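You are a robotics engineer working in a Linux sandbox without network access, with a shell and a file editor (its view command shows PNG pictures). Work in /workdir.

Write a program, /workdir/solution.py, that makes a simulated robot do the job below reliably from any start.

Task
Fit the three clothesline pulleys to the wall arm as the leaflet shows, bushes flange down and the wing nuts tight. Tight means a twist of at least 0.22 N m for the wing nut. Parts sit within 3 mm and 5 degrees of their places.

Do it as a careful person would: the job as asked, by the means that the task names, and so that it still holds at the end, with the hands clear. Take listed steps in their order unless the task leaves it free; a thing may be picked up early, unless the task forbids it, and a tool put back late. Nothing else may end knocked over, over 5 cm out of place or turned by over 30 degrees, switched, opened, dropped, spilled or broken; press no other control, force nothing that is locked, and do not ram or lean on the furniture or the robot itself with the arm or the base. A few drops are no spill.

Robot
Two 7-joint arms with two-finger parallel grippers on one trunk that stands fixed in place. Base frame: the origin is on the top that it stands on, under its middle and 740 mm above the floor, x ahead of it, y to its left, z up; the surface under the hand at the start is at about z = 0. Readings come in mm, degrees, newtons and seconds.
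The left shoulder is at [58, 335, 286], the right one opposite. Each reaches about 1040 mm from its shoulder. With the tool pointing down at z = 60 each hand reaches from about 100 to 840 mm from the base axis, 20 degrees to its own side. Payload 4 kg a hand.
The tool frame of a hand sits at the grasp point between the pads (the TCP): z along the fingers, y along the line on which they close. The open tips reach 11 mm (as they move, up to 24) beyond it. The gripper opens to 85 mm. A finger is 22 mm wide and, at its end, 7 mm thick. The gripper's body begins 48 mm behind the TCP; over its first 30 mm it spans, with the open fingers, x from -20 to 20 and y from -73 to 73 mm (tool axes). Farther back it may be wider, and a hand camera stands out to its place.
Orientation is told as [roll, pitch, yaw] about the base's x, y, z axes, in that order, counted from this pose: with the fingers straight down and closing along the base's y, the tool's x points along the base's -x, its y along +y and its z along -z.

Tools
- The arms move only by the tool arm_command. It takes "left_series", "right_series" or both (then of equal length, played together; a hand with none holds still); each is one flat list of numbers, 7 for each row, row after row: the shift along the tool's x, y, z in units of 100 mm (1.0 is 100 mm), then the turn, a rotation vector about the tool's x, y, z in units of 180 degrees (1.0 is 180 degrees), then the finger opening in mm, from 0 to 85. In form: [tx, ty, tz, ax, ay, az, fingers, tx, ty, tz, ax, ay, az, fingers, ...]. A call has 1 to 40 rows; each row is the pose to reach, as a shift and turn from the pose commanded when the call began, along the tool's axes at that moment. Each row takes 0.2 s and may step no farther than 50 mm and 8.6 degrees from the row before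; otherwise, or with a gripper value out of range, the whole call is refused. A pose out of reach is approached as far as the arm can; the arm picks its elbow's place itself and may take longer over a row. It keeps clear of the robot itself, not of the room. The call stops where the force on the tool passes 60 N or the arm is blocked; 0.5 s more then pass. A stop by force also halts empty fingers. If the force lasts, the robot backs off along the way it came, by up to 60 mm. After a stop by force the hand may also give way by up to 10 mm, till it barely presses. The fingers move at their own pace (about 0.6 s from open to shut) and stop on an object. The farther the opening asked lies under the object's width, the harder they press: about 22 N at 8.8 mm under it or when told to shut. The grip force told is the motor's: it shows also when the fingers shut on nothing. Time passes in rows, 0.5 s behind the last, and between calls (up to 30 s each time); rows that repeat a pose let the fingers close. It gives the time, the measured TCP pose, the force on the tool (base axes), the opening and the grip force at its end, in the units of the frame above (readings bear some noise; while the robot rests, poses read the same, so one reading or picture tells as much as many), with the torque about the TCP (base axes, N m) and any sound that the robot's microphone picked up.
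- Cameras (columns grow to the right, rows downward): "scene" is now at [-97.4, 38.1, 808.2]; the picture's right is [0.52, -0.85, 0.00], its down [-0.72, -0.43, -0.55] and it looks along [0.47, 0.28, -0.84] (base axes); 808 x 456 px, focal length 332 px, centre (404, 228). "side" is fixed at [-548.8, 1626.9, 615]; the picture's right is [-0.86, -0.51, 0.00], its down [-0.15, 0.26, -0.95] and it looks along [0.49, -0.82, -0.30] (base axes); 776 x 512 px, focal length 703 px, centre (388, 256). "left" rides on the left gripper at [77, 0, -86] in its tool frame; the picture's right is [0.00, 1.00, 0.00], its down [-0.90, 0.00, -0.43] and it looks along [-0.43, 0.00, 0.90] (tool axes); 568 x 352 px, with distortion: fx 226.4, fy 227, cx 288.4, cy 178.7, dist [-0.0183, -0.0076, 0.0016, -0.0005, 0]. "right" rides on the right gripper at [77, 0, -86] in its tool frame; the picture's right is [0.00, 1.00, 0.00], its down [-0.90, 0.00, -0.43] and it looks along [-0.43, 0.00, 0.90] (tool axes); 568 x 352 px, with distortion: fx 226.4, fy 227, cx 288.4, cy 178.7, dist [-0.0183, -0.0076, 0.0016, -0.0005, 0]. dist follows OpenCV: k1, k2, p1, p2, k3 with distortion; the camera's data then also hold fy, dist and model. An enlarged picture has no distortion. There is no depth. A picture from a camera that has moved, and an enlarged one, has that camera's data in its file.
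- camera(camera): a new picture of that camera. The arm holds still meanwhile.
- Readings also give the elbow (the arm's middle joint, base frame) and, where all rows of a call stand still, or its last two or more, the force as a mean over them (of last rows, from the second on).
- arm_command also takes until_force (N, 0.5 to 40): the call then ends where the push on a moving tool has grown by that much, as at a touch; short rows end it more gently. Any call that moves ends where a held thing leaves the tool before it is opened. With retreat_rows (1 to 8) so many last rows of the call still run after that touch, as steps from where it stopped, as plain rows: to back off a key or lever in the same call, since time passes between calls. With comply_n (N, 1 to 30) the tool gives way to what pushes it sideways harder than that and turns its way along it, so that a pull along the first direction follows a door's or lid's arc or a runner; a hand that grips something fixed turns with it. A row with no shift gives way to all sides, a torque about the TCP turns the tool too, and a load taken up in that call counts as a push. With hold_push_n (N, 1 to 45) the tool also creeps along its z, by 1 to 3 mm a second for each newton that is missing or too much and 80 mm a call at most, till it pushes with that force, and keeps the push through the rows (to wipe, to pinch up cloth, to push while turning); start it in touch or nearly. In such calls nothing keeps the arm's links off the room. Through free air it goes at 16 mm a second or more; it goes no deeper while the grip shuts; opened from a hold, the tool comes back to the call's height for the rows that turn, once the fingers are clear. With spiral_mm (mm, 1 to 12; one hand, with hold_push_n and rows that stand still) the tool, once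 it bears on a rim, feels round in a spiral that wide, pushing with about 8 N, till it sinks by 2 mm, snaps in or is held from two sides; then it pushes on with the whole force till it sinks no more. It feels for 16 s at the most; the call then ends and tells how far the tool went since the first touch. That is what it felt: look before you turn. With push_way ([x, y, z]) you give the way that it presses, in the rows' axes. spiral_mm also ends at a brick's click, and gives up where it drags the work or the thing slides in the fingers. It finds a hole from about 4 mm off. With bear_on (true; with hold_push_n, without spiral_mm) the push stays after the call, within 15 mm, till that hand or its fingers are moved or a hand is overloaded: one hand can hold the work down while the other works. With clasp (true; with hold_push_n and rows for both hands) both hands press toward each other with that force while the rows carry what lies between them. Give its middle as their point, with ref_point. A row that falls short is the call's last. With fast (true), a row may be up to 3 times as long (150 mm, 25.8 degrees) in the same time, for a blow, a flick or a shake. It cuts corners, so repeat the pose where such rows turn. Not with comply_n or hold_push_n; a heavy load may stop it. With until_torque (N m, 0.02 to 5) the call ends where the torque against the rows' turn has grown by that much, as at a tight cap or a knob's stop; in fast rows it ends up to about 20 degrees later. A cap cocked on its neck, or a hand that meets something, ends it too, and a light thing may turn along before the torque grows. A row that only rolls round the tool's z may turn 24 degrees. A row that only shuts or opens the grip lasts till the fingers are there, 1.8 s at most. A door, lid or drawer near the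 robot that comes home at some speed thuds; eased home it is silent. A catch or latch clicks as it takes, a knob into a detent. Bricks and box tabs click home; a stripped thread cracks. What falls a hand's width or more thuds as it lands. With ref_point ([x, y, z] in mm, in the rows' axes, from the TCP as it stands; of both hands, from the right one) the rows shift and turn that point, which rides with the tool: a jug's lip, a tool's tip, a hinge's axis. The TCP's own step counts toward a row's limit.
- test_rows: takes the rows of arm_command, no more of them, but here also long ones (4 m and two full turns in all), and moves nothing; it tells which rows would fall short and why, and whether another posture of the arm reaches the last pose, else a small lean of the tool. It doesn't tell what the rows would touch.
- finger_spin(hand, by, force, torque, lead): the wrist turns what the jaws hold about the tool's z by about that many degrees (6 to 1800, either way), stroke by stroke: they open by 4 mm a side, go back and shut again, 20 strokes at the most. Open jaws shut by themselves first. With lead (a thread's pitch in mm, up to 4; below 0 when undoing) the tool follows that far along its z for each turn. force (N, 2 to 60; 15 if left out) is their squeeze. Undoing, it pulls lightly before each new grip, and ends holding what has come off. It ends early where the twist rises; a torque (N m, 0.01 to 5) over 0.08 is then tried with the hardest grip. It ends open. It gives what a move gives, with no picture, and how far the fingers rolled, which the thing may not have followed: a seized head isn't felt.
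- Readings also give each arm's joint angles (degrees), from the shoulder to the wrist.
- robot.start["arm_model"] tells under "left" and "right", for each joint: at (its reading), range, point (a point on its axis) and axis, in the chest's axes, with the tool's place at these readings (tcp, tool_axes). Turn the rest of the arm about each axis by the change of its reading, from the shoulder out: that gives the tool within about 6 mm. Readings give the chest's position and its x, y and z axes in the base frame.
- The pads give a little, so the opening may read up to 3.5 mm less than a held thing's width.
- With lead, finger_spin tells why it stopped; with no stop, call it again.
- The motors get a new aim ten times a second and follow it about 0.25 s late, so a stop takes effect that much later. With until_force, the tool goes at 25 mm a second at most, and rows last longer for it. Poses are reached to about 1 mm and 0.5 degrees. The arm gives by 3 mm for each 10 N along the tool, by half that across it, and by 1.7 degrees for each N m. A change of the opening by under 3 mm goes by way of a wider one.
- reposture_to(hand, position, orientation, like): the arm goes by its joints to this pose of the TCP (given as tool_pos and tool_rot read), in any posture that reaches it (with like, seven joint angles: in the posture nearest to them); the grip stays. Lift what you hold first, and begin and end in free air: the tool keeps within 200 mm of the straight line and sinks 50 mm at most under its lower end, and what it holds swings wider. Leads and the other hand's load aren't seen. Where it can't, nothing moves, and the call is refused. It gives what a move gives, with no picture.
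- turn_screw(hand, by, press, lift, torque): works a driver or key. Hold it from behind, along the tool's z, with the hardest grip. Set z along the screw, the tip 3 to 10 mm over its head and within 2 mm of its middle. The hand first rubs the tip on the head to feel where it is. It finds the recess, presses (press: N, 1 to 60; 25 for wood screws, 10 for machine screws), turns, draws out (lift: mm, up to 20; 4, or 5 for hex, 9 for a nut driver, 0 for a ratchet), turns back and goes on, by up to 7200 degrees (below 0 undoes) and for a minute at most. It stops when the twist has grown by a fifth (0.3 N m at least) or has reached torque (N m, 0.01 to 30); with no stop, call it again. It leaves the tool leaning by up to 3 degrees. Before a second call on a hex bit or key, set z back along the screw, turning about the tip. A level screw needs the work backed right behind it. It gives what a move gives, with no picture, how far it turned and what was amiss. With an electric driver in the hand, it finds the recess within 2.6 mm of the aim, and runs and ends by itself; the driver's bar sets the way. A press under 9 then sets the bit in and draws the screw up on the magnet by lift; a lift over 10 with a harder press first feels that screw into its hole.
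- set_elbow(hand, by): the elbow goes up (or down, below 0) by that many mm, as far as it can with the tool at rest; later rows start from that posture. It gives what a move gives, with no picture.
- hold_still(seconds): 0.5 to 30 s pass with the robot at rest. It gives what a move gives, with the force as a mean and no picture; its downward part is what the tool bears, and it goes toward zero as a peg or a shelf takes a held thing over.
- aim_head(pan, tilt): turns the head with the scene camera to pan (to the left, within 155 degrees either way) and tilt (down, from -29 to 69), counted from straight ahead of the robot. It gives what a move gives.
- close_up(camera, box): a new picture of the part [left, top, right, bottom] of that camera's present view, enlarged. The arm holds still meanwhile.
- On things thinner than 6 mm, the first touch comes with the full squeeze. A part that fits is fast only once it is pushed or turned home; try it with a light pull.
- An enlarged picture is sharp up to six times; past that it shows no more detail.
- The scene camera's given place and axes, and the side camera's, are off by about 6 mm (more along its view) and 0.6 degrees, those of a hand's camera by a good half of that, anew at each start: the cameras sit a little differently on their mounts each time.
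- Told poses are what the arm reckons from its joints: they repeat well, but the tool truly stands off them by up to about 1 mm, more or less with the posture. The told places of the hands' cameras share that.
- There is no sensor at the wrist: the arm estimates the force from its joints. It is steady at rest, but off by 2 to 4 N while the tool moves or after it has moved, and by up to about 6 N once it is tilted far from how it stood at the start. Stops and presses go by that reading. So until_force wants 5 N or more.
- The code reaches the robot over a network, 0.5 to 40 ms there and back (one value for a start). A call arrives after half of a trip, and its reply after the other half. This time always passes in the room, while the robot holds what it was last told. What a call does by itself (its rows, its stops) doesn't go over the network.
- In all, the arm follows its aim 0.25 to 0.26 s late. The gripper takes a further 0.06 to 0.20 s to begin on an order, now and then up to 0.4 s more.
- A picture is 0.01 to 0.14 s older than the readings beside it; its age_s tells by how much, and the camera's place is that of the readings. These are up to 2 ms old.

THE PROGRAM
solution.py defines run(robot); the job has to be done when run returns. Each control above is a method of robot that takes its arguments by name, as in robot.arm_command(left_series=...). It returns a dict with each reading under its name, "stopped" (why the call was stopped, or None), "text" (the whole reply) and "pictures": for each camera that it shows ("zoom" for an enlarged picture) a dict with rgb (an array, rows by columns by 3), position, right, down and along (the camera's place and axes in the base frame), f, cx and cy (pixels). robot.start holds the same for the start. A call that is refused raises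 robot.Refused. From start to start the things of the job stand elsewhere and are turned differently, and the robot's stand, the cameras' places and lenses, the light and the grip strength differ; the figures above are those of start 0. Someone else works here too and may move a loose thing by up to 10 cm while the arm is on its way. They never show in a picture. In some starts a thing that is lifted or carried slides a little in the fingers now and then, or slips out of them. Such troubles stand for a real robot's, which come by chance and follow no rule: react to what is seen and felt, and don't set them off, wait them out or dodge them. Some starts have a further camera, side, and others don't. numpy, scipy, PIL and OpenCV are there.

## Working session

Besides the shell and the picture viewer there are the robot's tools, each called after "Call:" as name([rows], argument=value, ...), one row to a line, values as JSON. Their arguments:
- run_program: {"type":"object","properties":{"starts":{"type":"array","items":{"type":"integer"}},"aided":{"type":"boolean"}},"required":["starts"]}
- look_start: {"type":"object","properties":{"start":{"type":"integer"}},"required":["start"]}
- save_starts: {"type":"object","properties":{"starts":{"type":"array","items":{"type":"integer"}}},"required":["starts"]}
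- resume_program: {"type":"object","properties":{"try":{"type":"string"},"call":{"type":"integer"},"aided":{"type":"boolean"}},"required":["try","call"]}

Start 0 reads:
time_s: 0.0
left_tool_pos: [494.1, 228.2, 309.3]
left_tool_rot: [0.0, -0.1, 0.1]
left_ft_force: [0.0, 0.0, 0.0]
left_torque: [0.0, 0.0, 0.0]
left_opening: 85.1
left_finger_force: 0.1
left_joint angles: [-26.5, 34.2, -69.7, 81.4, 32.0, 85.9, 138.1]
left_elbow: [263.3, 442.1, 637.1]
right_tool_pos: [505.2, -200.1, 255.3]
right_tool_rot: [0.0, -0.1, 0.0]
right_ft_force: [0.0, 0.0, 0.0]
right_torque: [0.0, 0.0, 0.0]
right_opening: 85.1
right_finger_force: 0.0
right_joint angles: [-15.0, 32.3, -51.2, 85.1, 25.6, 74.8, 141.4]
right_elbow: [271.0, -395.1, 643.9]
chest position: [-0.0, -0.0, 285.8]
chest axes: [[1.0, -0.0002, 0.0], [0.0002, 1.0, 0.0], [0.0, 0.0, 1.0]]
head pan, tilt: [31.3, 56.9]
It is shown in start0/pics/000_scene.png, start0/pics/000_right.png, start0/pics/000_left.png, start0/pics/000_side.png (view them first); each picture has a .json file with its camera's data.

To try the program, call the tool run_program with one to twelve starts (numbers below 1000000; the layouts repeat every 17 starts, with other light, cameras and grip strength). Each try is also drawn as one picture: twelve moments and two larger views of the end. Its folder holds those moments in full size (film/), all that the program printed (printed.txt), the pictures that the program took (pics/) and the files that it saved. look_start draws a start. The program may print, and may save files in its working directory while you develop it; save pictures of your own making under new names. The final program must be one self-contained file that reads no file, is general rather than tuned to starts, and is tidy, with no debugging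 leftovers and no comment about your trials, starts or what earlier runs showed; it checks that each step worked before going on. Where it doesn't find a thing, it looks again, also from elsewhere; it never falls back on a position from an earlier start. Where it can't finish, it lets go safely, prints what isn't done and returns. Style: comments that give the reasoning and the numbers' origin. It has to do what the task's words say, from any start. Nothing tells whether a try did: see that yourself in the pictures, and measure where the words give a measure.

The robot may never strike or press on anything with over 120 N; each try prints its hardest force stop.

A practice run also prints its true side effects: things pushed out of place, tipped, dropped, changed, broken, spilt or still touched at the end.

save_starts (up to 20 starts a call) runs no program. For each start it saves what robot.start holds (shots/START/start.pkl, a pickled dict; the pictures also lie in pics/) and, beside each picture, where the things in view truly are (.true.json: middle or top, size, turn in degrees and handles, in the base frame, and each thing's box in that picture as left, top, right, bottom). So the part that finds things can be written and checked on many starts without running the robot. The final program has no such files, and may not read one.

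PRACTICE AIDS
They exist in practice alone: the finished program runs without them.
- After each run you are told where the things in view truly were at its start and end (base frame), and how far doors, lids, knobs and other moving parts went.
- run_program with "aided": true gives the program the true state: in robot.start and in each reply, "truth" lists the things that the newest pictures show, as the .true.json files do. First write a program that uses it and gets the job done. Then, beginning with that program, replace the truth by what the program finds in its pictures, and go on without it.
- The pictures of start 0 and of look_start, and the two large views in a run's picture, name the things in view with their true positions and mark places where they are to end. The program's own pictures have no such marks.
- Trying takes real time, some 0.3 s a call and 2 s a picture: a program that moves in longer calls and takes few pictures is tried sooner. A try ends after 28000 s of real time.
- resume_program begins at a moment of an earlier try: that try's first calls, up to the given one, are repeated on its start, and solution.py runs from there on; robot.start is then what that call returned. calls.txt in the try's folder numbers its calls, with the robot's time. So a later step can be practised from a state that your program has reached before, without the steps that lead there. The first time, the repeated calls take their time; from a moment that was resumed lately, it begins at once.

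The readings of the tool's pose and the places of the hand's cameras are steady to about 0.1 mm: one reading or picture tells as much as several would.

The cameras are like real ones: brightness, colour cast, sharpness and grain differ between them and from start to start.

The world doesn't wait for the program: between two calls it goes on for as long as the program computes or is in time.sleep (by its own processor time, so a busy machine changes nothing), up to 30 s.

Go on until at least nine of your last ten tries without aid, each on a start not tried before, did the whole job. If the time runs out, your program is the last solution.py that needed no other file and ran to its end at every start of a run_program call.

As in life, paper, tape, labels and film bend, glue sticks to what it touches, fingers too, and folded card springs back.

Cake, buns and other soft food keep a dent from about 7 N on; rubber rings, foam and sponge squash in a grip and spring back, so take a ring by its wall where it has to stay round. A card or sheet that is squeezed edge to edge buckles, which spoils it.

```bash
cd /workdir; ls -laR . | head -50; cat start0/pics/*.json
```

```text
.:
total 16
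drwxr-xr-x  4 agent agent 4096 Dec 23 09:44 .
drwxr-xr-x 22 root  root  4096 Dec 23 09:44 ..
drwxr-xr-x  2 agent agent 4096 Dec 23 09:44 pics
drwxr-xr-x  3 agent agent 4096 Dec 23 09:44 start0

./pics:
total 8
drwxr-xr-x 2 agent agent 4096 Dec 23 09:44 .
drwxr-xr-x 4 agent agent 4096 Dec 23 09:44 ..

./start0:
total 12
drwxr-xr-x 3 agent agent 4096 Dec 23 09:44 .
drwxr-xr-x 4 agent agent 4096 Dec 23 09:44 ..
drwxr-xr-x 2 agent agent 4096 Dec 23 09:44 pics

./start0/pics:
total 1760
drwxr-xr-x 2 agent agent   4096 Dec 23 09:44 .
drwxr-xr-x 3 agent agent   4096 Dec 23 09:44 ..
-rw-r--r-- 1 agent agent    274 Jan  1  1970 000_left.json
-rw-r--r-- 1 agent agent 273967 Jan  1  1970 000_left.png
-rw-r--r-- 1 agent agent    269 Jan  1  1970 000_right.json
-rw-r--r-- 1 agent agent 277851 Jan  1  1970 000_right.png
-rw-r--r-- 1 agent agent    194 Jan  1  1970 000_scene.json
-rw-r--r-- 1 agent agent 559700 Jan  1  1970 000_scene.png
-rw-r--r-- 1 agent agent    194 Jan  1  1970 000_side.json
-rw-r--r-- 1 agent agent 659935 Jan  1  1970 000_side.png
{"position": [415.8, 227.2, 394.4], "right": [-0.0014, 1.0, -0.0009], "down": [0.9021, 0.0017, 0.4315], "along": [0.4315, -0.0002, -0.9021], "f": 226.4, "cx": 288.4, "cy": 178.7, "fy": 227.0, "dist": [-0.0183, -0.0076, 0.0016, -0.0005, 0], "model": "radial", "age_s": 0.048}{"position": [428.6, -199.7, 339.6], "right": [0.0001, 1.0, 0.0], "down": [0.9023, -0.0001, 0.431], "along": [0.431, -0.0001, -0.9023], "f": 226.4, "cx": 288.4, "cy": 178.7, "fy": 227.0, "dist": [-0.0183, -0.0076, 0.0016, -0.0005, 0], "model": "radial", "age_s": 0.027}{"position": [-97.4, 38.1, 808.2], "right": [0.5191, -0.8547, 0.0], "down": [-0.7158, -0.4347, -0.5465], "along": [0.4671, 0.2837, -0.8375], "f": 332.1, "cx": 404.0, "cy": 228.0, "age_s": 0.041}{"position":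 [-548.8, 1626.9, 615.0], "right": [-0.8608, -0.509, 0.0], "down": [-0.151, 0.2554, -0.955], "along": [0.4861, -0.822, -0.2967], "f": 703.4, "cx": 388.0, "cy": 256.0, "age_s": 0.031}
```

View /workdir/start0/pics/000_scene.png

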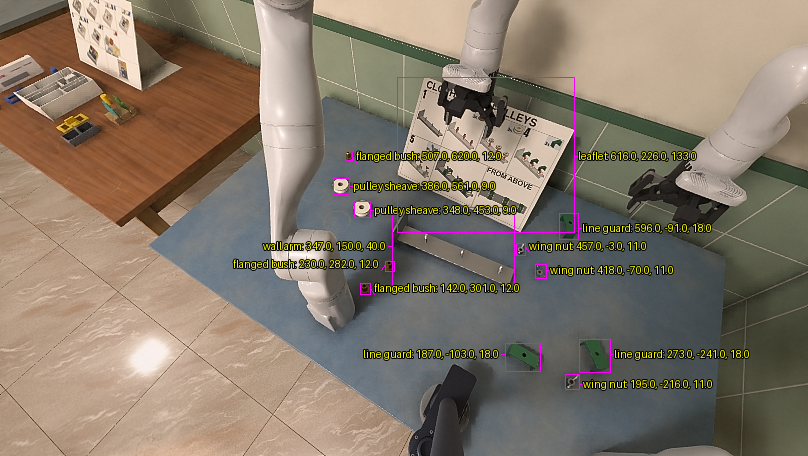

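View /workdir/start0/pics/000_right.png

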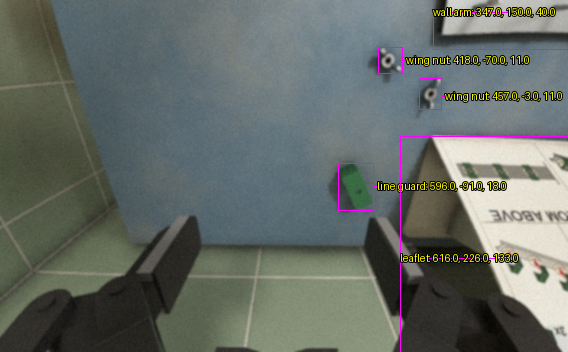

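View /workdir/start0/pics/000_left.png

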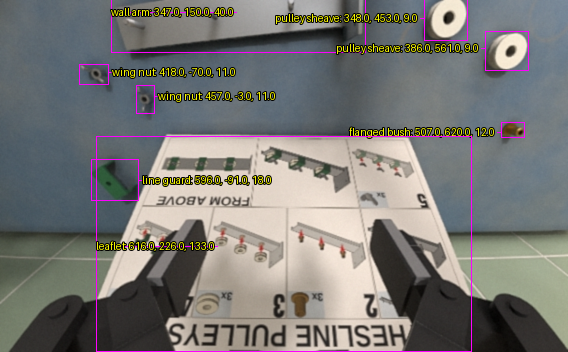

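View /workdir/start0/pics/000_side.png

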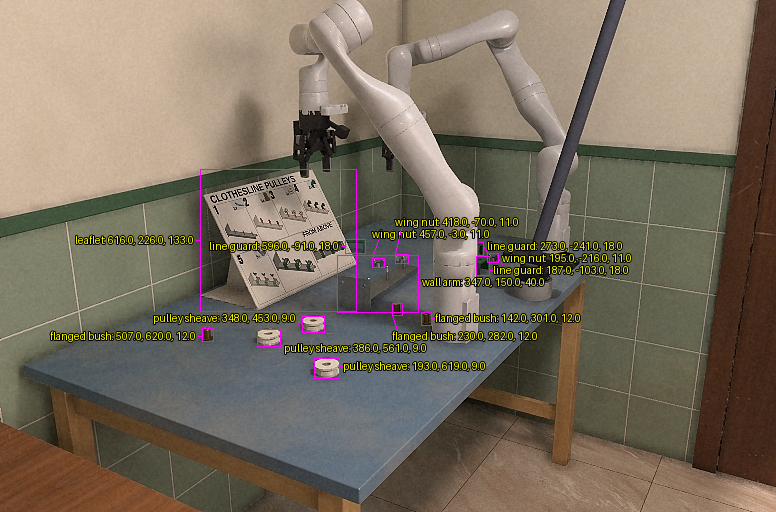

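Call:
save_starts(starts=[0,1,2,3,4,5,6,7,8,9,10,11,12,13,14,15,16])

```text
shots/0: start.pkl, pics/000_scene.true.json, pics/000_right.true.json, pics/000_left.true.json, pics/000_side.true.json
shots/1: start.pkl, pics/000_scene.true.json, pics/000_right.true.json, pics/000_left.true.json, pics/000_side.true.json
shots/2: start.pkl, pics/000_scene.true.json, pics/000_right.true.json, pics/000_left.true.json, pics/000_side.true.json
shots/3: start.pkl, pics/000_scene.true.json, pics/000_right.true.json, pics/000_left.true.json, pics/000_side.true.json
shots/4: start.pkl, pics/000_scene.true.json, pics/000_right.true.json, pics/000_left.true.json, pics/000_side.true.json
shots/5: start.pkl, pics/000_scene.true.json, pics/000_right.true.json, pics/000_left.true.json, pics/000_side.true.json
shots/6: start.pkl, pics/000_scene.true.json, pics/000_right.true.json, pics/000_left.true.json, pics/000_side.true.json
shots/7: start.pkl, pics/000_scene.true.json, pics/000_right.true.json, pics/000_left.true.json, pics/000_side.true.json
shots/8: start.pkl, pics/000_scene.true.json, pics/000_right.true.json, pics/000_left.true.json, pics/000_side.true.json
shots/9: start.pkl, pics/000_scene.true.json, pics/000_right.true.json, pics/000_left.true.json, pics/000_side.true.json
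shots/10: start.pkl, pics/000_scene.true.json, pics/000_right.true.json, pics/000_left.true.json, pics/000_side.true.json
shots/11: start.pkl, pics/000_scene.true.json, pics/000_right.true.json, pics/000_left.true.json, pics/000_side.true.json
shots/12: start.pkl, pics/000_scene.true.json, pics/000_right.true.json, pics/000_left.true.json, pics/000_side.true.json
shots/13: start.pkl, pics/000_scene.true.json, pics/000_right.true.json, pics/000_left.true.json, pics/000_side.true.json
shots/14: start.pkl, pics/000_scene.true.json, pics/000_right.true.json, pics/000_left.true.json, pics/000_side.true.json
shots/15: start.pkl, pics/000_scene.true.json, pics/000_right.true.json, pics/000_left.true.json, pics/000_side.true.json
shots/16: start.pkl, pics/000_scene.true.json, pics/000_right.true.json, pics/000_left.true.json, pics/000_side.true.json
```

```bash
cd /workdir; nproc; free -g; python3 -c "import cv2, scipy, numpy; print(cv2.__version__, scipy.__version__, numpy.__version__)"; python3 --version; pip list 2>/dev/null | head -50
```

```text
2
               total        used        free      shared  buff/cache   available
Mem:               3           0           3           0           0           3
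Swap:              0           0           0
4.12.0 1.16.1 2.3.5
Python 3.13.15
```

```bash
cd /workdir; ls -R shots/0 shots/1; cat shots/0/pics/000_scene.true.json; echo; python3 -c "
import pickle
d=pickle.load(open('shots/0/start.pkl','rb'))
for k,v in d.items():
    if k=='pictures':
        for c,p in v.items(): print(c,{kk:(vv if kk!='rgb' else vv.shape) for kk,vv in p.items()})
    else: print(k,':',v)
"
```

```text
shots/0:
pics
start.pkl

shots/0/pics:
000_left.json
000_left.png
000_left.true.json
000_right.json
000_right.png
000_right.true.json
000_scene.json
000_scene.png
000_scene.true.json
000_side.json
000_side.png
000_side.true.json

shots/1:
pics
start.pkl

shots/1/pics:
000_left.json
000_left.png
000_left.true.json
000_right.json
000_right.png
000_right.true.json
000_scene.json
000_scene.png
000_scene.true.json
000_side.json
000_side.png
000_side.true.json
{"time_s": 0.0, "things": [{"name": "wall arm", "centre": [347.0, 150.0, 40.0], "size": [325.0, 90.0, 80.0], "yaw": -85.0, "tilt": 0, "foot_top_z": [0.0, 80.0], "box": [392, 207, 514, 289]}, {"name": "flanged bush", "centre": [230.0, 282.0, 12.0], "size": [24.0, 24.0, 24.0], "yaw": 63.0, "tilt": 0, "foot_top_z": [0.0, 24.0], "box": [385, 261, 394, 271]}, {"name": "pulley sheave", "centre": [348.0, 453.0, 9.0], "size": [48.0, 46.0, 18.0], "yaw": -9.0, "tilt": 0, "foot_top_z": [0.0, 18.0], "box": [354, 201, 370, 217]}, {"name": "line guard", "centre": [187.0, -103.0, 18.0], "size": [28.0, 63.0, 36.0], "yaw": 0.0, "tilt": 0, "foot_top_z": [0.0, 36.0], "box": [505, 343, 540, 371]}, {"name": "flanged bush", "centre": [142.0, 301.0, 12.0], "size": [24.0, 24.0, 24.0], "yaw": 128.0, "tilt": 0, "foot_top_z": [0.0, 24.0], "box": [360, 283, 370, 294]}, {"name": "pulley sheave", "centre": [193.0, 619.0, 9.0], "size":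 [48.0, 46.0, 18.0], "yaw": 165.0, "tilt": 0, "foot_top_z": [0.0, 18.0]}, {"name": "line guard", "centre": [596.0, -91.0, 18.0], "size": [28.0, 63.0, 36.0], "yaw": -62.0, "tilt": 0, "foot_top_z": [0.0, 36.0], "box": [559, 213, 578, 239]}, {"name": "flanged bush", "centre": [507.0, 620.0, 12.0], "size": [24.0, 24.0, 24.0], "yaw": 145.0, "tilt": 0, "foot_top_z": [0.0, 24.0], "box": [345, 151, 352, 160]}, {"name": "pulley sheave", "centre": [386.0, 561.0, 9.0], "size": [48.0, 46.0, 18.0], "yaw": -45.0, "tilt": 0, "foot_top_z": [0.0, 18.0], "box": [333, 178, 349, 194]}, {"name": "line guard", "centre": [273.0, -241.0, 18.0], "size": [28.0, 63.0, 36.0], "yaw": 129.0, "tilt": 0, "foot_top_z": [0.0, 36.0], "box": [579, 339, 610, 372]}, {"name": "wing nut", "centre": [195.0, -216.0, 11.0], "size": [41.0, 19.0, 22.0], "yaw": 161.0, "tilt": 0, "foot_top_z": [0.0, 22.0], "box": [565, 374, 579, 389]}, {"name": "wing nut", "centre": [457.0, -3.0, 11.0], "size": [41.0, 19.0, 22.0], "yaw": 179.0, "tilt": 0, "foot_top_z": [0.0, 22.0], "box": [516, 243, 525, 255]}, {"name": "wing nut", "centre": [418.0, -70.0, 11.0], "size": [41.0, 19.0, 22.0], "yaw": -129.0, "tilt": 0, "foot_top_z": [0.0, 22.0], "box": [535, 264, 546, 278]}, {"name": "leaflet", "centre": [616.0, 226.0, 133.0], "size": [420.0, 193.0, 265.0], "yaw": -91.0, "tilt": 0, "foot_top_z": [0.0, 265.0], "box": [397, 77, 574, 232]}]}
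stopped : None
text : time_s: 0.0
left_tool_pos: [494.1, 228.2, 309.3]
left_tool_rot: [0.0, -0.1, 0.1]
left_ft_force: [0.0, 0.0, 0.0]
left_torque: [0.0, 0.0, 0.0]
left_opening: 85.1
left_finger_force: 0.1
left_joint angles: [-26.5, 34.2, -69.7, 81.4, 32.0, 85.9, 138.1]
left_elbow: [263.3, 442.1, 637.1]
right_tool_pos: [505.2, -200.1, 255.3]
right_tool_rot: [0.0, -0.1, 0.0]
right_ft_force: [0.0, 0.0, 0.0]
right_torque: [0.0, 0.0, 0.0]
right_opening: 85.1
right_finger_force: 0.0
right_joint angles: [-15.0, 32.3, -51.2, 85.1, 25.6, 74.8, 141.4]
right_elbow: [271.0, -395.1, 643.9]
chest position: [-0.0, -0.0, 285.8]
chest axes: [[1.0, -0.0002, 0.0], [0.0002, 1.0, 0.0], [0.0, 0.0, 1.0]]
head pan, tilt: [31.3, 56.9]
time_s : 0.0
left_tool_pos : [494.1, 228.2, 309.3]
left_tool_rot : [0.0, -0.1, 0.1]
left_ft_force : [0.0, 0.0, 0.0]
left_torque : [0.0, 0.0, 0.0]
left_opening : 85.1
left_finger_force : 0.1
left_joint angles : [-26.5, 34.2, -69.7, 81.4, 32.0, 85.9, 138.1]
left_elbow : [263.3, 442.1, 637.1]
right_tool_pos : [505.2, -200.1, 255.3]
right_tool_rot : [0.0, -0.1, 0.0]
right_ft_force : [0.0, 0.0, 0.0]
right_torque : [0.0, 0.0, 0.0]
right_opening : 85.1
right_finger_force : 0.0
right_joint angles : [-15.0, 32.3, -51.2, 85.1, 25.6, 74.8, 141.4]
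right_elbow : [271.0, -395.1, 643.9]
chest position : [-0.0, -0.0, 285.8]
chest axes : [[1.0, -0.0002, 0.0], [0.0002, 1.0, 0.0], [0.0, 0.0, 1.0]]
head pan, tilt : [31.3, 56.9]
scene {'position': array([-97.4,  38.1, 808.2]), 'right': array([ 0.5191, -0.8547,  0.    ]), 'down': array([-0.7158, -0.4347, -0.5465]), 'along': array([ 0.4671,  0.2837, -0.8375]), 'f': 332.1, 'cx': 404.0, 'cy': 228.0, 'age_s': 0.041, 'rgb': (456, 808, 3)}
right {'position': array([ 428.6, -199.7,  339.6]), 'right': array([1.e-04, 1.e+00, 0.e+00]), 'down': array([ 9.023e-01, -1.000e-04,  4.310e-01]), 'along': array([ 4.310e-01, -1.000e-04, -9.023e-01]), 'f': 226.4, 'cx': 288.4, 'cy': 178.7, 'fy': 227.0, 'dist': array([-0.0183, -0.0076,  0.0016, -0.0005,  0.    ]), 'model': 'radial', 'age_s': 0.027, 'rgb': (352, 568, 3)}
left {'position': array([415.8, 227.2, 394.4]), 'right': array([-1.4e-03,  1.0e+00, -9.0e-04]), 'down': array([0.9021, 0.0017, 0.4315]), 'along': array([ 4.315e-01, -2.000e-04, -9.021e-01]), 'f': 226.4, 'cx': 288.4, 'cy': 178.7, 'fy': 227.0, 'dist': array([-0.0183, -0.0076,  0.0016, -0.0005,  0.    ]), 'model': 'radial', 'age_s': 0.048, 'rgb': (352, 568, 3)}
side {'position': array([-548.8, 1626.9,  615. ]), 'right': array([-0.8608, -0.509 ,  0.    ]), 'down': array([-0.151 ,  0.2554, -0.955 ]), 'along': array([ 0.4861, -0.822 , -0.2967]), 'f': 703.4, 'cx': 388.0, 'cy': 256.0, 'age_s': 0.031, 'rgb': (512, 776, 3)}
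arm_model : {'left': {'at': [-26.52, 34.24, -69.68, 81.36, 32.0, 85.91, 138.07], 'range': [[-175.0, 175.0], [-126.0, 126.0], [-175.0, 175.0], [2.0, 145.0], [-175.0, 175.0], [-117.0, 117.0], [-175.0, 175.0]], 'point': [[60.0, 330.0, -128.3], [57.6, 334.8, 0.0], [160.7, 393.4, 174.0], [263.2, 442.0, 351.2], [414.7, 299.2, 340.2], [493.4, 228.6, 332.9], [493.7, 228.4, 165.5]], 'axis': [[0.0, 0.0, -1.0], [-0.4465, 0.8948, 0.0], [0.5035, 0.2512, 0.8267], [0.5386, 0.6569, -0.5277], [0.7436, -0.6651, -0.069], [0.6667, 0.7453, 0.0011], [0.0025, -0.0007, -1.0]], 'slides': [False, False, False, False, False, False, False], 'tcp': [494.0, 228.3, 23.4], 'tool_axes': [[-1.0, -0.0019, -0.0025], [-0.0019, 1.0, -0.0007], [0.0025, -0.0007, -1.0]]}, 'right': {'at': [-14.97, 32.3, -51.23, 85.11, 25.62, 74.78, 141.38], 'range': [[-175.0, 175.0], [-126.0, 126.0], [-175.0, 175.0], [2.0, 145.0], [-175.0, 175.0], [-117.0, 117.0], [-175.0, 175.0]], 'point': [[60.0, -330.0, -128.3], [58.6, -335.2, 0.0], [165.6, -370.4, 177.9], [271.1, -394.5, 358.3], [425.3, -263.9, 306.6], [505.1, -200.0, 278.9], [505.2, -199.8, 111.4]], 'axis': [[0.0, 0.0, 1.0], [0.2583, 0.9661, 0.0], [-0.5162, 0.138, -0.8453], [-0.475, 0.7751, 0.4166], [-0.7541, -0.6025, 0.2612], [-0.6244, 0.7811, -0.0008], [-0.0016, -0.0002, 1.0]], 'slides': [False, False, False, False, False, False, False], 'tcp': [505.5, -199.8, -30.6], 'tool_axes': [[-1.0, -0.0003, -0.0016], [-0.0003, 1.0, 0.0002], [0.0016, 0.0002, -1.0]]}}
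```

```bash
cd /workdir; python3 -c "
import pickle, json, numpy as np
for s in range(17):
    d=pickle.load(open(f'shots/{s}/start.pkl','rb'))
    th={}
    print('==',s, d['left_tool_pos'],d['right_tool_pos'],d['chest position'],d['head pan, tilt'],list(d['pictures']), d['pictures']['scene']['position'], d['pictures']['left']['f'])
    for c in d['pictures']:
        for t in json.load(open(f'shots/{s}/pics/000_{c}.true.json'))['things']:
            th[(t['name'],tuple(t['centre']))]=t
    for k in sorted(th):
        t=th[k]; print('  ',t['name'],t['centre'],t['size'],t['yaw'],t['tilt'], {k:v for k,v in t.items() if k not in ('name','centre','size','yaw','tilt','foot_top_z','box')} or '')
"
```

```text
== 0 [494.1, 228.2, 309.3] [505.2, -200.1, 255.3] [-0.0, -0.0, 285.8] [31.3, 56.9] ['scene', 'right', 'left', 'side'] [-97.4  38.1 808.2] 226.4
   flanged bush [142.0, 301.0, 12.0] [24.0, 24.0, 24.0] 128.0 0 
   flanged bush [230.0, 282.0, 12.0] [24.0, 24.0, 24.0] 63.0 0 
   flanged bush [507.0, 620.0, 12.0] [24.0, 24.0, 24.0] 145.0 0 
   leaflet [616.0, 226.0, 133.0] [420.0, 193.0, 265.0] -91.0 0 
   line guard [187.0, -103.0, 18.0] [28.0, 63.0, 36.0] 0.0 0 
   line guard [273.0, -241.0, 18.0] [28.0, 63.0, 36.0] 129.0 0 
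   line guard [596.0, -91.0, 18.0] [28.0, 63.0, 36.0] -62.0 0 
   pulley sheave [193.0, 619.0, 9.0] [48.0, 46.0, 18.0] 165.0 0 
   pulley sheave [348.0, 453.0, 9.0] [48.0, 46.0, 18.0] -9.0 0 
   pulley sheave [386.0, 561.0, 9.0] [48.0, 46.0, 18.0] -45.0 0 
   wall arm [347.0, 150.0, 40.0] [325.0, 90.0, 80.0] -85.0 0 
   wing nut [195.0, -216.0, 11.0] [41.0, 19.0, 22.0] 161.0 0 
   wing nut [418.0, -70.0, 11.0] [41.0, 19.0, 22.0] -129.0 0 
   wing nut [457.0, -3.0, 11.0] [41.0, 19.0, 22.0] 179.0 0 
== 1 [417.1, 194.2, 319.9] [494.0, -226.5, 254.3] [0.0, 0.1, 285.9] [15.3, 58.5] ['scene', 'right', 'left', 'side'] [-91.2  18.9 806.1] 226.4
   flanged bush [242.0, 552.0, 12.0] [24.0, 24.0, 24.0] -28.0 0 
   flanged bush [289.0, 410.0, 12.0] [24.0, 24.0, 24.0] -80.0 0 
   flanged bush [484.0, 553.0, 12.0] [24.0, 24.0, 24.0] -94.0 0 
   leaflet [590.0, 256.0, 133.0] [420.0, 193.0, 265.0] -86.0 0 
   line guard [279.0, -55.0, 18.0] [28.0, 63.0, 36.0] -86.0 0 
   line guard [388.0, -145.0, 18.0] [28.0, 63.0, 36.0] -36.0 0 
   line guard [479.0, -209.0, 18.0] [28.0, 63.0, 36.0] -160.0 0 
   pulley sheave [171.0, 364.0, 9.0] [48.0, 46.0, 18.0] -78.0 0 
   pulley sheave [221.0, 177.0, 9.0] [48.0, 46.0, 18.0] 179.0 0 
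   pulley sheave [433.0, 212.0, 9.0] [48.0, 46.0, 18.0] -19.0 0 
   wall arm [317.0, 191.0, 40.0] [325.0, 90.0, 80.0] -91.0 0 
   wing nut [247.0, -108.0, 11.0] [41.0, 19.0, 22.0] -76.0 0 
   wing nut [266.0, -234.0, 11.0] [41.0, 19.0, 22.0] -136.0 0 
   wing nut [430.0, 129.0, 11.0] [41.0, 19.0, 22.0] 32.0 0 
== 2 [399.8, 227.0, 323.6] [450.9, -89.5, 272.1] [0.0, -0.0, 285.7] [14.6, 58.3] ['scene', 'right', 'left', 'side'] [-90.7  18.1 806.5] 226.4
   flanged bush [183.0, 79.0, 12.0] [24.0, 24.0, 24.0] -165.0 0 
   flanged bush [430.0, 160.0, 12.0] [24.0, 24.0, 24.0] 42.0 0 
   flanged bush [558.0, 401.0, 12.0] [24.0, 24.0, 24.0] 33.0 0 
   leaflet [586.0, 149.0, 133.0] [420.0, 193.0, 265.0] -87.0 0 
   line guard [121.0, 99.0, 18.0] [28.0, 63.0, 36.0] -26.0 0 
   line guard [244.0, -133.0, 18.0] [28.0, 63.0, 36.0] -107.0 0 
   line guard [355.0, -46.0, 18.0] [28.0, 63.0, 36.0] 3.0 0 
   pulley sheave [156.0, 234.0, 9.0] [48.0, 46.0, 18.0] -90.0 0 
   pulley sheave [186.0, 472.0, 9.0] [48.0, 46.0, 18.0] -159.0 0 
   pulley sheave [314.0, 416.0, 9.0] [48.0, 46.0, 18.0] 18.0 0 
   wall arm [304.0, 167.0, 40.0] [325.0, 90.0, 80.0] -89.0 0 
   wing nut [378.0, -254.0, 11.0] [41.0, 19.0, 22.0] 152.0 0 
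   wing nut [409.0, 104.0, 11.0] [41.0, 19.0, 22.0] 141.0 0 
   wing nut [421.0, -12.0, 11.0] [41.0, 19.0, 22.0] -22.0 0 
== 3 [438.4, 138.1, 312.8] [468.0, -277.5, 270.3] [-0.0, 0.2, 285.5] [10.0, 68.2] ['scene', 'right', 'left', 'side'] [-102.1   10.2  795.1] 226.4
   flanged bush [323.0, 292.0, 12.0] [24.0, 24.0, 24.0] 108.0 0 
   flanged bush [405.0, 452.0, 12.0] [24.0, 24.0, 24.0] -73.0 0 
   flanged bush [466.0, 221.0, 12.0] [24.0, 24.0, 24.0] 86.0 0 
   leaflet [620.0, 108.0, 133.0] [420.0, 193.0, 265.0] -90.0 0 
   line guard [274.0, -337.0, 18.0] [28.0, 63.0, 36.0] -145.0 0 
   line guard [417.0, -107.0, 18.0] [28.0, 63.0, 36.0] 81.0 0 
   line guard [464.0, 93.0, 18.0] [28.0, 63.0, 36.0] 82.0 0 
   pulley sheave [251.0, 316.0, 9.0] [48.0, 46.0, 18.0] -50.0 0 
   pulley sheave [338.0, 10.0, 9.0] [48.0, 46.0, 18.0] 155.0 0 
   pulley sheave [382.0, 383.0, 9.0] [48.0, 46.0, 18.0] 129.0 0 
   wall arm [228.0, 127.0, 40.0] [325.0, 90.0, 80.0] -5.0 0 
   wing nut [216.0, -89.0, 11.0] [41.0, 19.0, 22.0] -39.0 0 
   wing nut [279.0, -176.0, 11.0] [41.0, 19.0, 22.0] 19.0 0 
   wing nut [413.0, 4.0, 11.0] [41.0, 19.0, 22.0] 128.0 0 
== 4 [410.8, 472.9, 334.1] [371.3, 60.4, 254.7] [-0.0, -0.1, 285.7] [13.8, 65.6] ['scene', 'right', 'left', 'side'] [-99.4  14.9 797.9] 226.4
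   flanged bush [255.0, 87.0, 12.0] [24.0, 24.0, 24.0] 173.0 0 
   flanged bush [505.0, 319.0, 12.0] [24.0, 24.0, 24.0] -49.0 0 
   flanged bush [606.0, 276.0, 12.0] [24.0, 24.0, 24.0] 176.0 0 
   leaflet [508.0, -84.0, 133.0] [420.0, 193.0, 265.0] -135.0 0 
   line guard [30.0, 118.0, 18.0] [28.0, 63.0, 36.0] 13.0 0 
   line guard [139.0, 178.0, 18.0] [28.0, 63.0, 36.0] 143.0 0 
   line guard [507.0, 132.0, 18.0] [28.0, 63.0, 36.0] 142.0 0 
   pulley sheave [370.0, 136.0, 9.0] [48.0, 46.0, 18.0] 42.0 0 
   pulley sheave [439.0, 519.0, 9.0] [48.0, 46.0, 18.0] -153.0 0 
   pulley sheave [654.0, 219.0, 9.0] [48.0, 46.0, 18.0] 46.0 0 
   wall arm [330.0, 335.0, 40.0] [325.0, 90.0, 80.0] 131.0 0 
   wing nut [-74.0, -143.0, 11.0] [41.0, 19.0, 22.0] 10.0 0 
   wing nut [42.0, -210.0, 11.0] [41.0, 19.0, 22.0] -5.0 0 
   wing nut [213.0, 124.0, 11.0] [41.0, 19.0, 22.0] -12.0 0 
== 5 [433.2, 154.8, 354.0] [489.1, -237.3, 318.6] [0.2, 0.1, 285.9] [29.4, 66.4] ['scene', 'right', 'left', 'side'] [-106.6   30.2  797. ] 226.4
   flanged bush [61.0, 435.0, 12.0] [24.0, 24.0, 24.0] -14.0 0 
   flanged bush [210.0, 464.0, 12.0] [24.0, 24.0, 24.0] -72.0 0 
   flanged bush [324.0, 391.0, 12.0] [24.0, 24.0, 24.0] -12.0 0 
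   leaflet [552.0, 110.0, 133.0] [420.0, 193.0, 265.0] -84.0 0 
   line guard [114.0, -222.0, 18.0] [28.0, 63.0, 36.0] -143.0 0 
   line guard [196.0, 49.0, 18.0] [28.0, 63.0, 36.0] 139.0 0 
   line guard [446.0, -192.0, 18.0] [28.0, 63.0, 36.0] -51.0 0 
   pulley sheave [217.0, 331.0, 9.0] [48.0, 46.0, 18.0] 23.0 0 
   pulley sheave [355.0, 295.0, 9.0] [48.0, 46.0, 18.0] -174.0 0 
   pulley sheave [467.0, 531.0, 9.0] [48.0, 46.0, 18.0] 135.0 0 
   wall arm [186.0, 176.0, 40.0] [325.0, 90.0, 80.0] 172.0 0 
   wing nut [202.0, -106.0, 11.0] [41.0, 19.0, 22.0] -104.0 0 
   wing nut [306.0, -145.0, 11.0] [41.0, 19.0, 22.0] 20.0 0 
   wing nut [394.0, 92.0, 11.0] [41.0, 19.0, 22.0] 139.0 0 
== 6 [443.2, 121.8, 317.6] [488.7, -239.5, 322.5] [0.3, -0.0, 285.9] [4.8, 62.0] ['scene', 'right', 'left', 'side'] [-93.1   5.6 802. ] 226.4
   flanged bush [198.0, 406.0, 12.0] [24.0, 24.0, 24.0] 50.0 0 
   flanged bush [255.0, 433.0, 12.0] [24.0, 24.0, 24.0] 134.0 0 
   flanged bush [396.0, 451.0, 12.0] [24.0, 24.0, 24.0] -22.0 0 
   leaflet [587.0, 166.0, 133.0] [420.0, 193.0, 265.0] -84.0 0 
   line guard [165.0, -76.0, 18.0] [28.0, 63.0, 36.0] 145.0 0 
   line guard [183.0, -231.0, 18.0] [28.0, 63.0, 36.0] -136.0 0 
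   line guard [420.0, -103.0, 18.0] [28.0, 63.0, 36.0] 110.0 0 
   pulley sheave [263.0, 262.0, 9.0] [48.0, 46.0, 18.0] -83.0 0 
   pulley sheave [315.0, 568.0, 9.0] [48.0, 46.0, 18.0] 33.0 0 
   pulley sheave [478.0, 455.0, 9.0] [48.0, 46.0, 18.0] 42.0 0 
   wall arm [381.0, 145.0, 40.0] [325.0, 90.0, 80.0] -87.0 0 
   wing nut [244.0, 31.0, 11.0] [41.0, 19.0, 22.0] -27.0 0 
   wing nut [403.0, -286.0, 11.0] [41.0, 19.0, 22.0] -62.0 0 
   wing nut [427.0, -217.0, 11.0] [41.0, 19.0, 22.0] -18.0 0 
== 7 [432.3, 329.2, 308.1] [456.2, -58.2, 260.9] [0.1, 0.2, 285.6] [29.7, 62.8] ['scene', 'right', 'left', 'side'] [-102.6   32.7  801. ] 226.4
   flanged bush [365.0, 543.0, 12.0] [24.0, 24.0, 24.0] -63.0 0 
   flanged bush [369.0, 454.0, 12.0] [24.0, 24.0, 24.0] -99.0 0 
   flanged bush [450.0, 459.0, 12.0] [24.0, 24.0, 24.0] -156.0 0 
   leaflet [619.0, 250.0, 133.0] [420.0, 193.0, 265.0] -90.0 0 
   line guard [252.0, 78.0, 18.0] [28.0, 63.0, 36.0] 75.0 0 
   line guard [271.0, -85.0, 18.0] [28.0, 63.0, 36.0] 154.0 0 
   line guard [446.0, 65.0, 18.0] [28.0, 63.0, 36.0] 166.0 0 
   pulley sheave [229.0, 651.0, 9.0] [48.0, 46.0, 18.0] 51.0 0 
   pulley sheave [312.0, 362.0, 9.0] [48.0, 46.0, 18.0] 5.0 0 
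   pulley sheave [335.0, 674.0, 9.0] [48.0, 46.0, 18.0] -77.0 0 
   wall arm [335.0, 270.0, 40.0] [325.0, 90.0, 80.0] -2.0 0 
   wing nut [110.0, 97.0, 11.0] [41.0, 19.0, 22.0] -153.0 0 
   wing nut [367.0, 18.0, 11.0] [41.0, 19.0, 22.0] 110.0 0 
   wing nut [510.0, -151.0, 11.0] [41.0, 19.0, 22.0] -31.0 0 
== 8 [380.4, 259.3, 329.6] [363.2, -98.1, 354.4] [-0.0, 0.2, 285.7] [11.6, 58.7] ['scene', 'right', 'left', 'side'] [-90.3  14.4 805.9] 226.4
   flanged bush [220.0, 238.0, 12.0] [24.0, 24.0, 24.0] 60.0 0 
   flanged bush [303.0, 569.0, 12.0] [24.0, 24.0, 24.0] 138.0 0 
   flanged bush [632.0, 473.0, 12.0] [24.0, 24.0, 24.0] -159.0 0 
   leaflet [619.0, 200.0, 133.0] [420.0, 193.0, 265.0] -90.0 0 
   line guard [226.0, -225.0, 18.0] [28.0, 63.0, 36.0] -23.0 0 
   line guard [446.0, 124.0, 18.0] [28.0, 63.0, 36.0] 71.0 0 
   line guard [447.0, 289.0, 18.0] [28.0, 63.0, 36.0] -117.0 0 
   pulley sheave [299.0, 362.0, 9.0] [48.0, 46.0, 18.0] 116.0 0 
   pulley sheave [405.0, 390.0, 9.0] [48.0, 46.0, 18.0] -115.0 0 
   pulley sheave [445.0, 491.0, 9.0] [48.0, 46.0, 18.0] 95.0 0 
   wall arm [327.0, 61.0, 40.0] [325.0, 90.0, 80.0] -88.0 0 
   wing nut [219.0, -59.0, 11.0] [41.0, 19.0, 22.0] -76.0 0 
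   wing nut [240.0, -133.0, 11.0] [41.0, 19.0, 22.0] 95.0 0 
   wing nut [437.0, -2.0, 11.0] [41.0, 19.0, 22.0] 29.0 0 
== 9 [502.8, 375.3, 271.5] [366.1, -88.1, 360.7] [0.1, -0.2, 285.7] [26.5, 67.8] ['scene', 'right', 'left', 'side'] [-106.9   26.5  795.5] 226.4
   flanged bush [132.0, 256.0, 12.0] [24.0, 24.0, 24.0] 89.0 0 
   flanged bush [379.0, 161.0, 12.0] [24.0, 24.0, 24.0] -3.0 0 
   flanged bush [433.0, 467.0, 12.0] [24.0, 24.0, 24.0] -101.0 0 
   leaflet [569.0, 150.0, 133.0] [420.0, 193.0, 265.0] -90.0 0 
   line guard [81.0, -105.0, 18.0] [28.0, 63.0, 36.0] 19.0 0 
   line guard [132.0, 55.0, 18.0] [28.0, 63.0, 36.0] 64.0 0 
   line guard [392.0, 63.0, 18.0] [28.0, 63.0, 36.0] 139.0 0 
   pulley sheave [97.0, 428.0, 9.0] [48.0, 46.0, 18.0] 37.0 0 
   pulley sheave [313.0, 416.0, 9.0] [48.0, 46.0, 18.0] -171.0 0 
   pulley sheave [418.0, 229.0, 9.0] [48.0, 46.0, 18.0] -114.0 0 
   wall arm [285.0, 180.0, 40.0] [325.0, 90.0, 80.0] -91.0 0 
   wing nut [243.0, -101.0, 11.0] [41.0, 19.0, 22.0] -9.0 0 
   wing nut [385.0, -157.0, 11.0] [41.0, 19.0, 22.0] -132.0 0 
   wing nut [509.0, -187.0, 11.0] [41.0, 19.0, 22.0] -42.0 0 
== 10 [473.0, 267.7, 262.9] [500.6, -212.6, 298.4] [-0.1, 0.0, 285.9] [16.7, 61.5] ['scene', 'right', 'left', 'side'] [-95.1  19.5 802.5] 226.4
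   flanged bush [102.0, 466.0, 12.0] [24.0, 24.0, 24.0] 31.0 0 
   flanged bush [202.0, 389.0, 12.0] [24.0, 24.0, 24.0] -173.0 0 
   flanged bush [446.0, 538.0, 12.0] [24.0, 24.0, 24.0] -174.0 0 
   leaflet [605.0, 301.0, 133.0] [420.0, 193.0, 265.0] -89.0 0 
   line guard [273.0, -40.0, 18.0] [28.0, 63.0, 36.0] -173.0 0 
   line guard [432.0, -192.0, 18.0] [28.0, 63.0, 36.0] 148.0 0 
   line guard [444.0, -53.0, 18.0] [28.0, 63.0, 36.0] -11.0 0 
   pulley sheave [132.0, 556.0, 9.0] [48.0, 46.0, 18.0] -104.0 0 
   pulley sheave [233.0, 487.0, 9.0] [48.0, 46.0, 18.0] -176.0 0 
   pulley sheave [321.0, 118.0, 9.0] [48.0, 46.0, 18.0] 34.0 0 
   wall arm [325.0, 285.0, 40.0] [325.0, 90.0, 80.0] 178.0 0 
   wing nut [204.0, -240.0, 11.0] [41.0, 19.0, 22.0] 47.0 0 
   wing nut [308.0, -189.0, 11.0] [41.0, 19.0, 22.0] 155.0 0 
   wing nut [407.0, 54.0, 11.0] [41.0, 19.0, 22.0] 148.0 0 
== 11 [427.3, 169.0, 258.9] [424.4, -177.4, 292.4] [0.1, 0.1, 285.9] [12.5, 61.9] ['scene', 'right', 'left', 'side'] [-94.3  14.6 802.1] 226.4
   flanged bush [154.0, 504.0, 12.0] [24.0, 24.0, 24.0] 112.0 0 
   flanged bush [258.0, 300.0, 12.0] [24.0, 24.0, 24.0] -65.0 0 
   flanged bush [582.0, 406.0, 12.0] [24.0, 24.0, 24.0] 179.0 0 
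   leaflet [591.0, 77.0, 133.0] [420.0, 193.0, 265.0] -93.0 0 
   line guard [151.0, -130.0, 18.0] [28.0, 63.0, 36.0] 1.0 0 
   line guard [180.0, 122.0, 18.0] [28.0, 63.0, 36.0] -120.0 0 
   line guard [207.0, -30.0, 18.0] [28.0, 63.0, 36.0] 164.0 0 
   pulley sheave [115.0, 205.0, 9.0] [48.0, 46.0, 18.0] 128.0 0 
   pulley sheave [323.0, 458.0, 9.0] [48.0, 46.0, 18.0] -130.0 0 
   pulley sheave [420.0, 379.0, 9.0] [48.0, 46.0, 18.0] 110.0 0 
   wall arm [375.0, 105.0, 40.0] [325.0, 90.0, 80.0] 102.0 0 
   wing nut [132.0, -33.0, 11.0] [41.0, 19.0, 22.0] 33.0 0 
   wing nut [208.0, 242.0, 11.0] [41.0, 19.0, 22.0] 38.0 0 
   wing nut [384.0, -134.0, 11.0] [41.0, 19.0, 22.0] -166.0 0 
== 12 [436.2, 146.0, 275.3] [425.3, -174.9, 302.7] [-0.0, -0.1, 285.9] [26.1, 60.9] ['scene', 'right', 'left', 'side'] [-98.5  30.1 803.3] 226.4
   flanged bush [272.0, 255.0, 12.0] [24.0, 24.0, 24.0] -56.0 0 
   flanged bush [348.0, 525.0, 12.0] [24.0, 24.0, 24.0] 4.0 0 
   flanged bush [450.0, 305.0, 12.0] [24.0, 24.0, 24.0] 68.0 0 
   leaflet [619.0, 200.0, 133.0] [420.0, 193.0, 265.0] -90.0 0 
   line guard [363.0, -30.0, 18.0] [28.0, 63.0, 36.0] 31.0 0 
   line guard [454.0, -39.0, 18.0] [28.0, 63.0, 36.0] 92.0 0 
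   line guard [574.0, -193.0, 18.0] [28.0, 63.0, 36.0] 102.0 0 
   pulley sheave [199.0, 317.0, 9.0] [48.0, 46.0, 18.0] 24.0 0 
   pulley sheave [213.0, 576.0, 9.0] [48.0, 46.0, 18.0] -4.0 0 
   pulley sheave [544.0, 562.0, 9.0] [48.0, 46.0, 18.0] -72.0 0 
   wall arm [228.0, 118.0, 40.0] [325.0, 90.0, 80.0] 17.0 0 
   wing nut [118.0, -90.0, 11.0] [41.0, 19.0, 22.0] -25.0 0 
   wing nut [396.0, -106.0, 11.0] [41.0, 19.0, 22.0] 121.0 0 
   wing nut [480.0, 27.0, 11.0] [41.0, 19.0, 22.0] -67.0 0 
== 13 [443.2, 122.6, 260.8] [481.3, -252.4, 323.1] [-0.1, -0.1, 285.9] [21.6, 65.0] ['scene', 'right', 'left', 'side'] [-101.3   23.3  798.5] 226.4
   flanged bush [54.0, 460.0, 12.0] [24.0, 24.0, 24.0] 89.0 0 
   flanged bush [92.0, 229.0, 12.0] [24.0, 24.0, 24.0] -122.0 0 
   flanged bush [401.0, 498.0, 12.0] [24.0, 24.0, 24.0] -147.0 0 
   leaflet [569.0, 100.0, 133.0] [420.0, 193.0, 265.0] -90.0 0 
   line guard [46.0, -101.0, 18.0] [28.0, 63.0, 36.0] -18.0 0 
   line guard [403.0, 68.0, 18.0] [28.0, 63.0, 36.0] 87.0 0 
   line guard [452.0, -179.0, 18.0] [28.0, 63.0, 36.0] -116.0 0 
   pulley sheave [105.0, 61.0, 9.0] [48.0, 46.0, 18.0] -52.0 0 
   pulley sheave [152.0, 306.0, 9.0] [48.0, 46.0, 18.0] 92.0 0 
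   pulley sheave [414.0, 308.0, 9.0] [48.0, 46.0, 18.0] -105.0 0 
   wall arm [283.0, 130.0, 40.0] [325.0, 90.0, 80.0] -89.0 0 
   wing nut [334.0, -238.0, 11.0] [41.0, 19.0, 22.0] 144.0 0 
   wing nut [386.0, -86.0, 11.0] [41.0, 19.0, 22.0] 145.0 0 
   wing nut [587.0, -221.0, 11.0] [41.0, 19.0, 22.0] -16.0 0 
== 14 [414.9, 198.0, 264.2] [429.3, -163.6, 303.4] [-0.1, -0.1, 285.9] [20.5, 68.8] ['scene', 'right', 'left', 'side'] [-105.6   20.3  794.5] 226.4
   flanged bush [280.0, 468.0, 12.0] [24.0, 24.0, 24.0] -59.0 0 
   flanged bush [287.0, 268.0, 12.0] [24.0, 24.0, 24.0] 176.0 0 
   flanged bush [412.0, 305.0, 12.0] [24.0, 24.0, 24.0] -175.0 0 
   leaflet [569.0, 150.0, 133.0] [420.0, 193.0, 265.0] -90.0 0 
   line guard [144.0, -234.0, 18.0] [28.0, 63.0, 36.0] 47.0 0 
   line guard [372.0, 172.0, 18.0] [28.0, 63.0, 36.0] 1.0 0 
   line guard [438.0, 6.0, 18.0] [28.0, 63.0, 36.0] 5.0 0 
   pulley sheave [221.0, 385.0, 9.0] [48.0, 46.0, 18.0] 76.0 0 
   pulley sheave [332.0, 404.0, 9.0] [48.0, 46.0, 18.0] 1.0 0 
   pulley sheave [365.0, 95.0, 9.0] [48.0, 46.0, 18.0] -180.0 0 
   wall arm [173.0, 121.0, 40.0] [325.0, 90.0, 80.0] -88.0 0 
   wing nut [72.0, -85.0, 11.0] [41.0, 19.0, 22.0] 154.0 0 
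   wing nut [326.0, -54.0, 11.0] [41.0, 19.0, 22.0] -166.0 0 
   wing nut [552.0, -165.0, 11.0] [41.0, 19.0, 22.0] 62.0 0 
== 15 [434.6, 150.2, 258.5] [476.1, -262.7, 264.2] [0.1, -0.1, 286.0] [8.7, 62.7] ['scene', 'right', 'left', 'side'] [-94.6  10.  801.1] 226.4
   flanged bush [152.0, 321.0, 12.0] [24.0, 24.0, 24.0] -159.0 0 
   flanged bush [401.0, 67.0, 12.0] [24.0, 24.0, 24.0] 50.0 0 
   flanged bush [450.0, 222.0, 12.0] [24.0, 24.0, 24.0] 34.0 0 
   leaflet [607.0, 93.0, 133.0] [420.0, 193.0, 265.0] -90.0 0 
   line guard [227.0, -10.0, 18.0] [28.0, 63.0, 36.0] 127.0 0 
   line guard [246.0, -131.0, 18.0] [28.0, 63.0, 36.0] -155.0 0 
   line guard [544.0, -212.0, 18.0] [28.0, 63.0, 36.0] 15.0 0 
   pulley sheave [394.0, 355.0, 9.0] [48.0, 46.0, 18.0] 2.0 0 
   pulley sheave [405.0, 558.0, 9.0] [48.0, 46.0, 18.0] -111.0 0 
   pulley sheave [487.0, 394.0, 9.0] [48.0, 46.0, 18.0] 49.0 0 
   wall arm [179.0, 195.0, 40.0] [325.0, 90.0, 80.0] -169.0 0 
   wing nut [250.0, -304.0, 11.0] [41.0, 19.0, 22.0] -158.0 0 
   wing nut [366.0, -288.0, 11.0] [41.0, 19.0, 22.0] -130.0 0 
   wing nut [386.0, -47.0, 11.0] [41.0, 19.0, 22.0] -17.0 0 
== 16 [409.0, 440.2, 276.2] [375.9, 15.2, 257.4] [-0.1, -0.1, 285.9] [24.6, 61.9] ['scene', 'right', 'left', 'side'] [-98.9  28.1 802. ] 226.4
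   flanged bush [167.0, 652.0, 12.0] [24.0, 24.0, 24.0] 45.0 0 
   flanged bush [365.0, 466.0, 12.0] [24.0, 24.0, 24.0] 115.0 0 
   flanged bush [430.0, 546.0, 12.0] [24.0, 24.0, 24.0] -52.0 0 
   leaflet [622.0, 241.0, 133.0] [420.0, 193.0, 265.0] -90.0 0 
   line guard [107.0, 157.0, 18.0] [28.0, 63.0, 36.0] 60.0 0 
   line guard [310.0, -132.0, 18.0] [28.0, 63.0, 36.0] 128.0 0 
   line guard [408.0, 75.0, 18.0] [28.0, 63.0, 36.0] -100.0 0 
   pulley sheave [228.0, 434.0, 9.0] [48.0, 46.0, 18.0] 36.0 0 
   pulley sheave [285.0, 567.0, 9.0] [48.0, 46.0, 18.0] -135.0 0 
   pulley sheave [435.0, 423.0, 9.0] [48.0, 46.0, 18.0] -161.0 0 
   wall arm [337.0, 263.0, 40.0] [325.0, 90.0, 80.0] -178.0 0 
   wing nut [118.0, 248.0, 11.0] [41.0, 19.0, 22.0] 28.0 0 
   wing nut [212.0, -36.0, 11.0] [41.0, 19.0, 22.0] 35.0 0 
   wing nut [278.0, 66.0, 11.0] [41.0, 19.0, 22.0] 46.0 0 
```

```bash
cd /workdir; mkdir -p tmp; python3 -c "
import pickle, numpy as np, cv2
ims=[pickle.load(open(f'shots/{s}/start.pkl','rb'))['pictures']['scene']['rgb'] for s in range(17)]
ims.append(ims[0]*0)
for k in range(3):
    g=np.vstack([np.hstack(ims[k*6+r*2:k*6+r*2+2]) for r in range(3)])
    cv2.imwrite(f'tmp/scenes{k}.png',g[...,::-1])
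"
```

```text
(no output)
```

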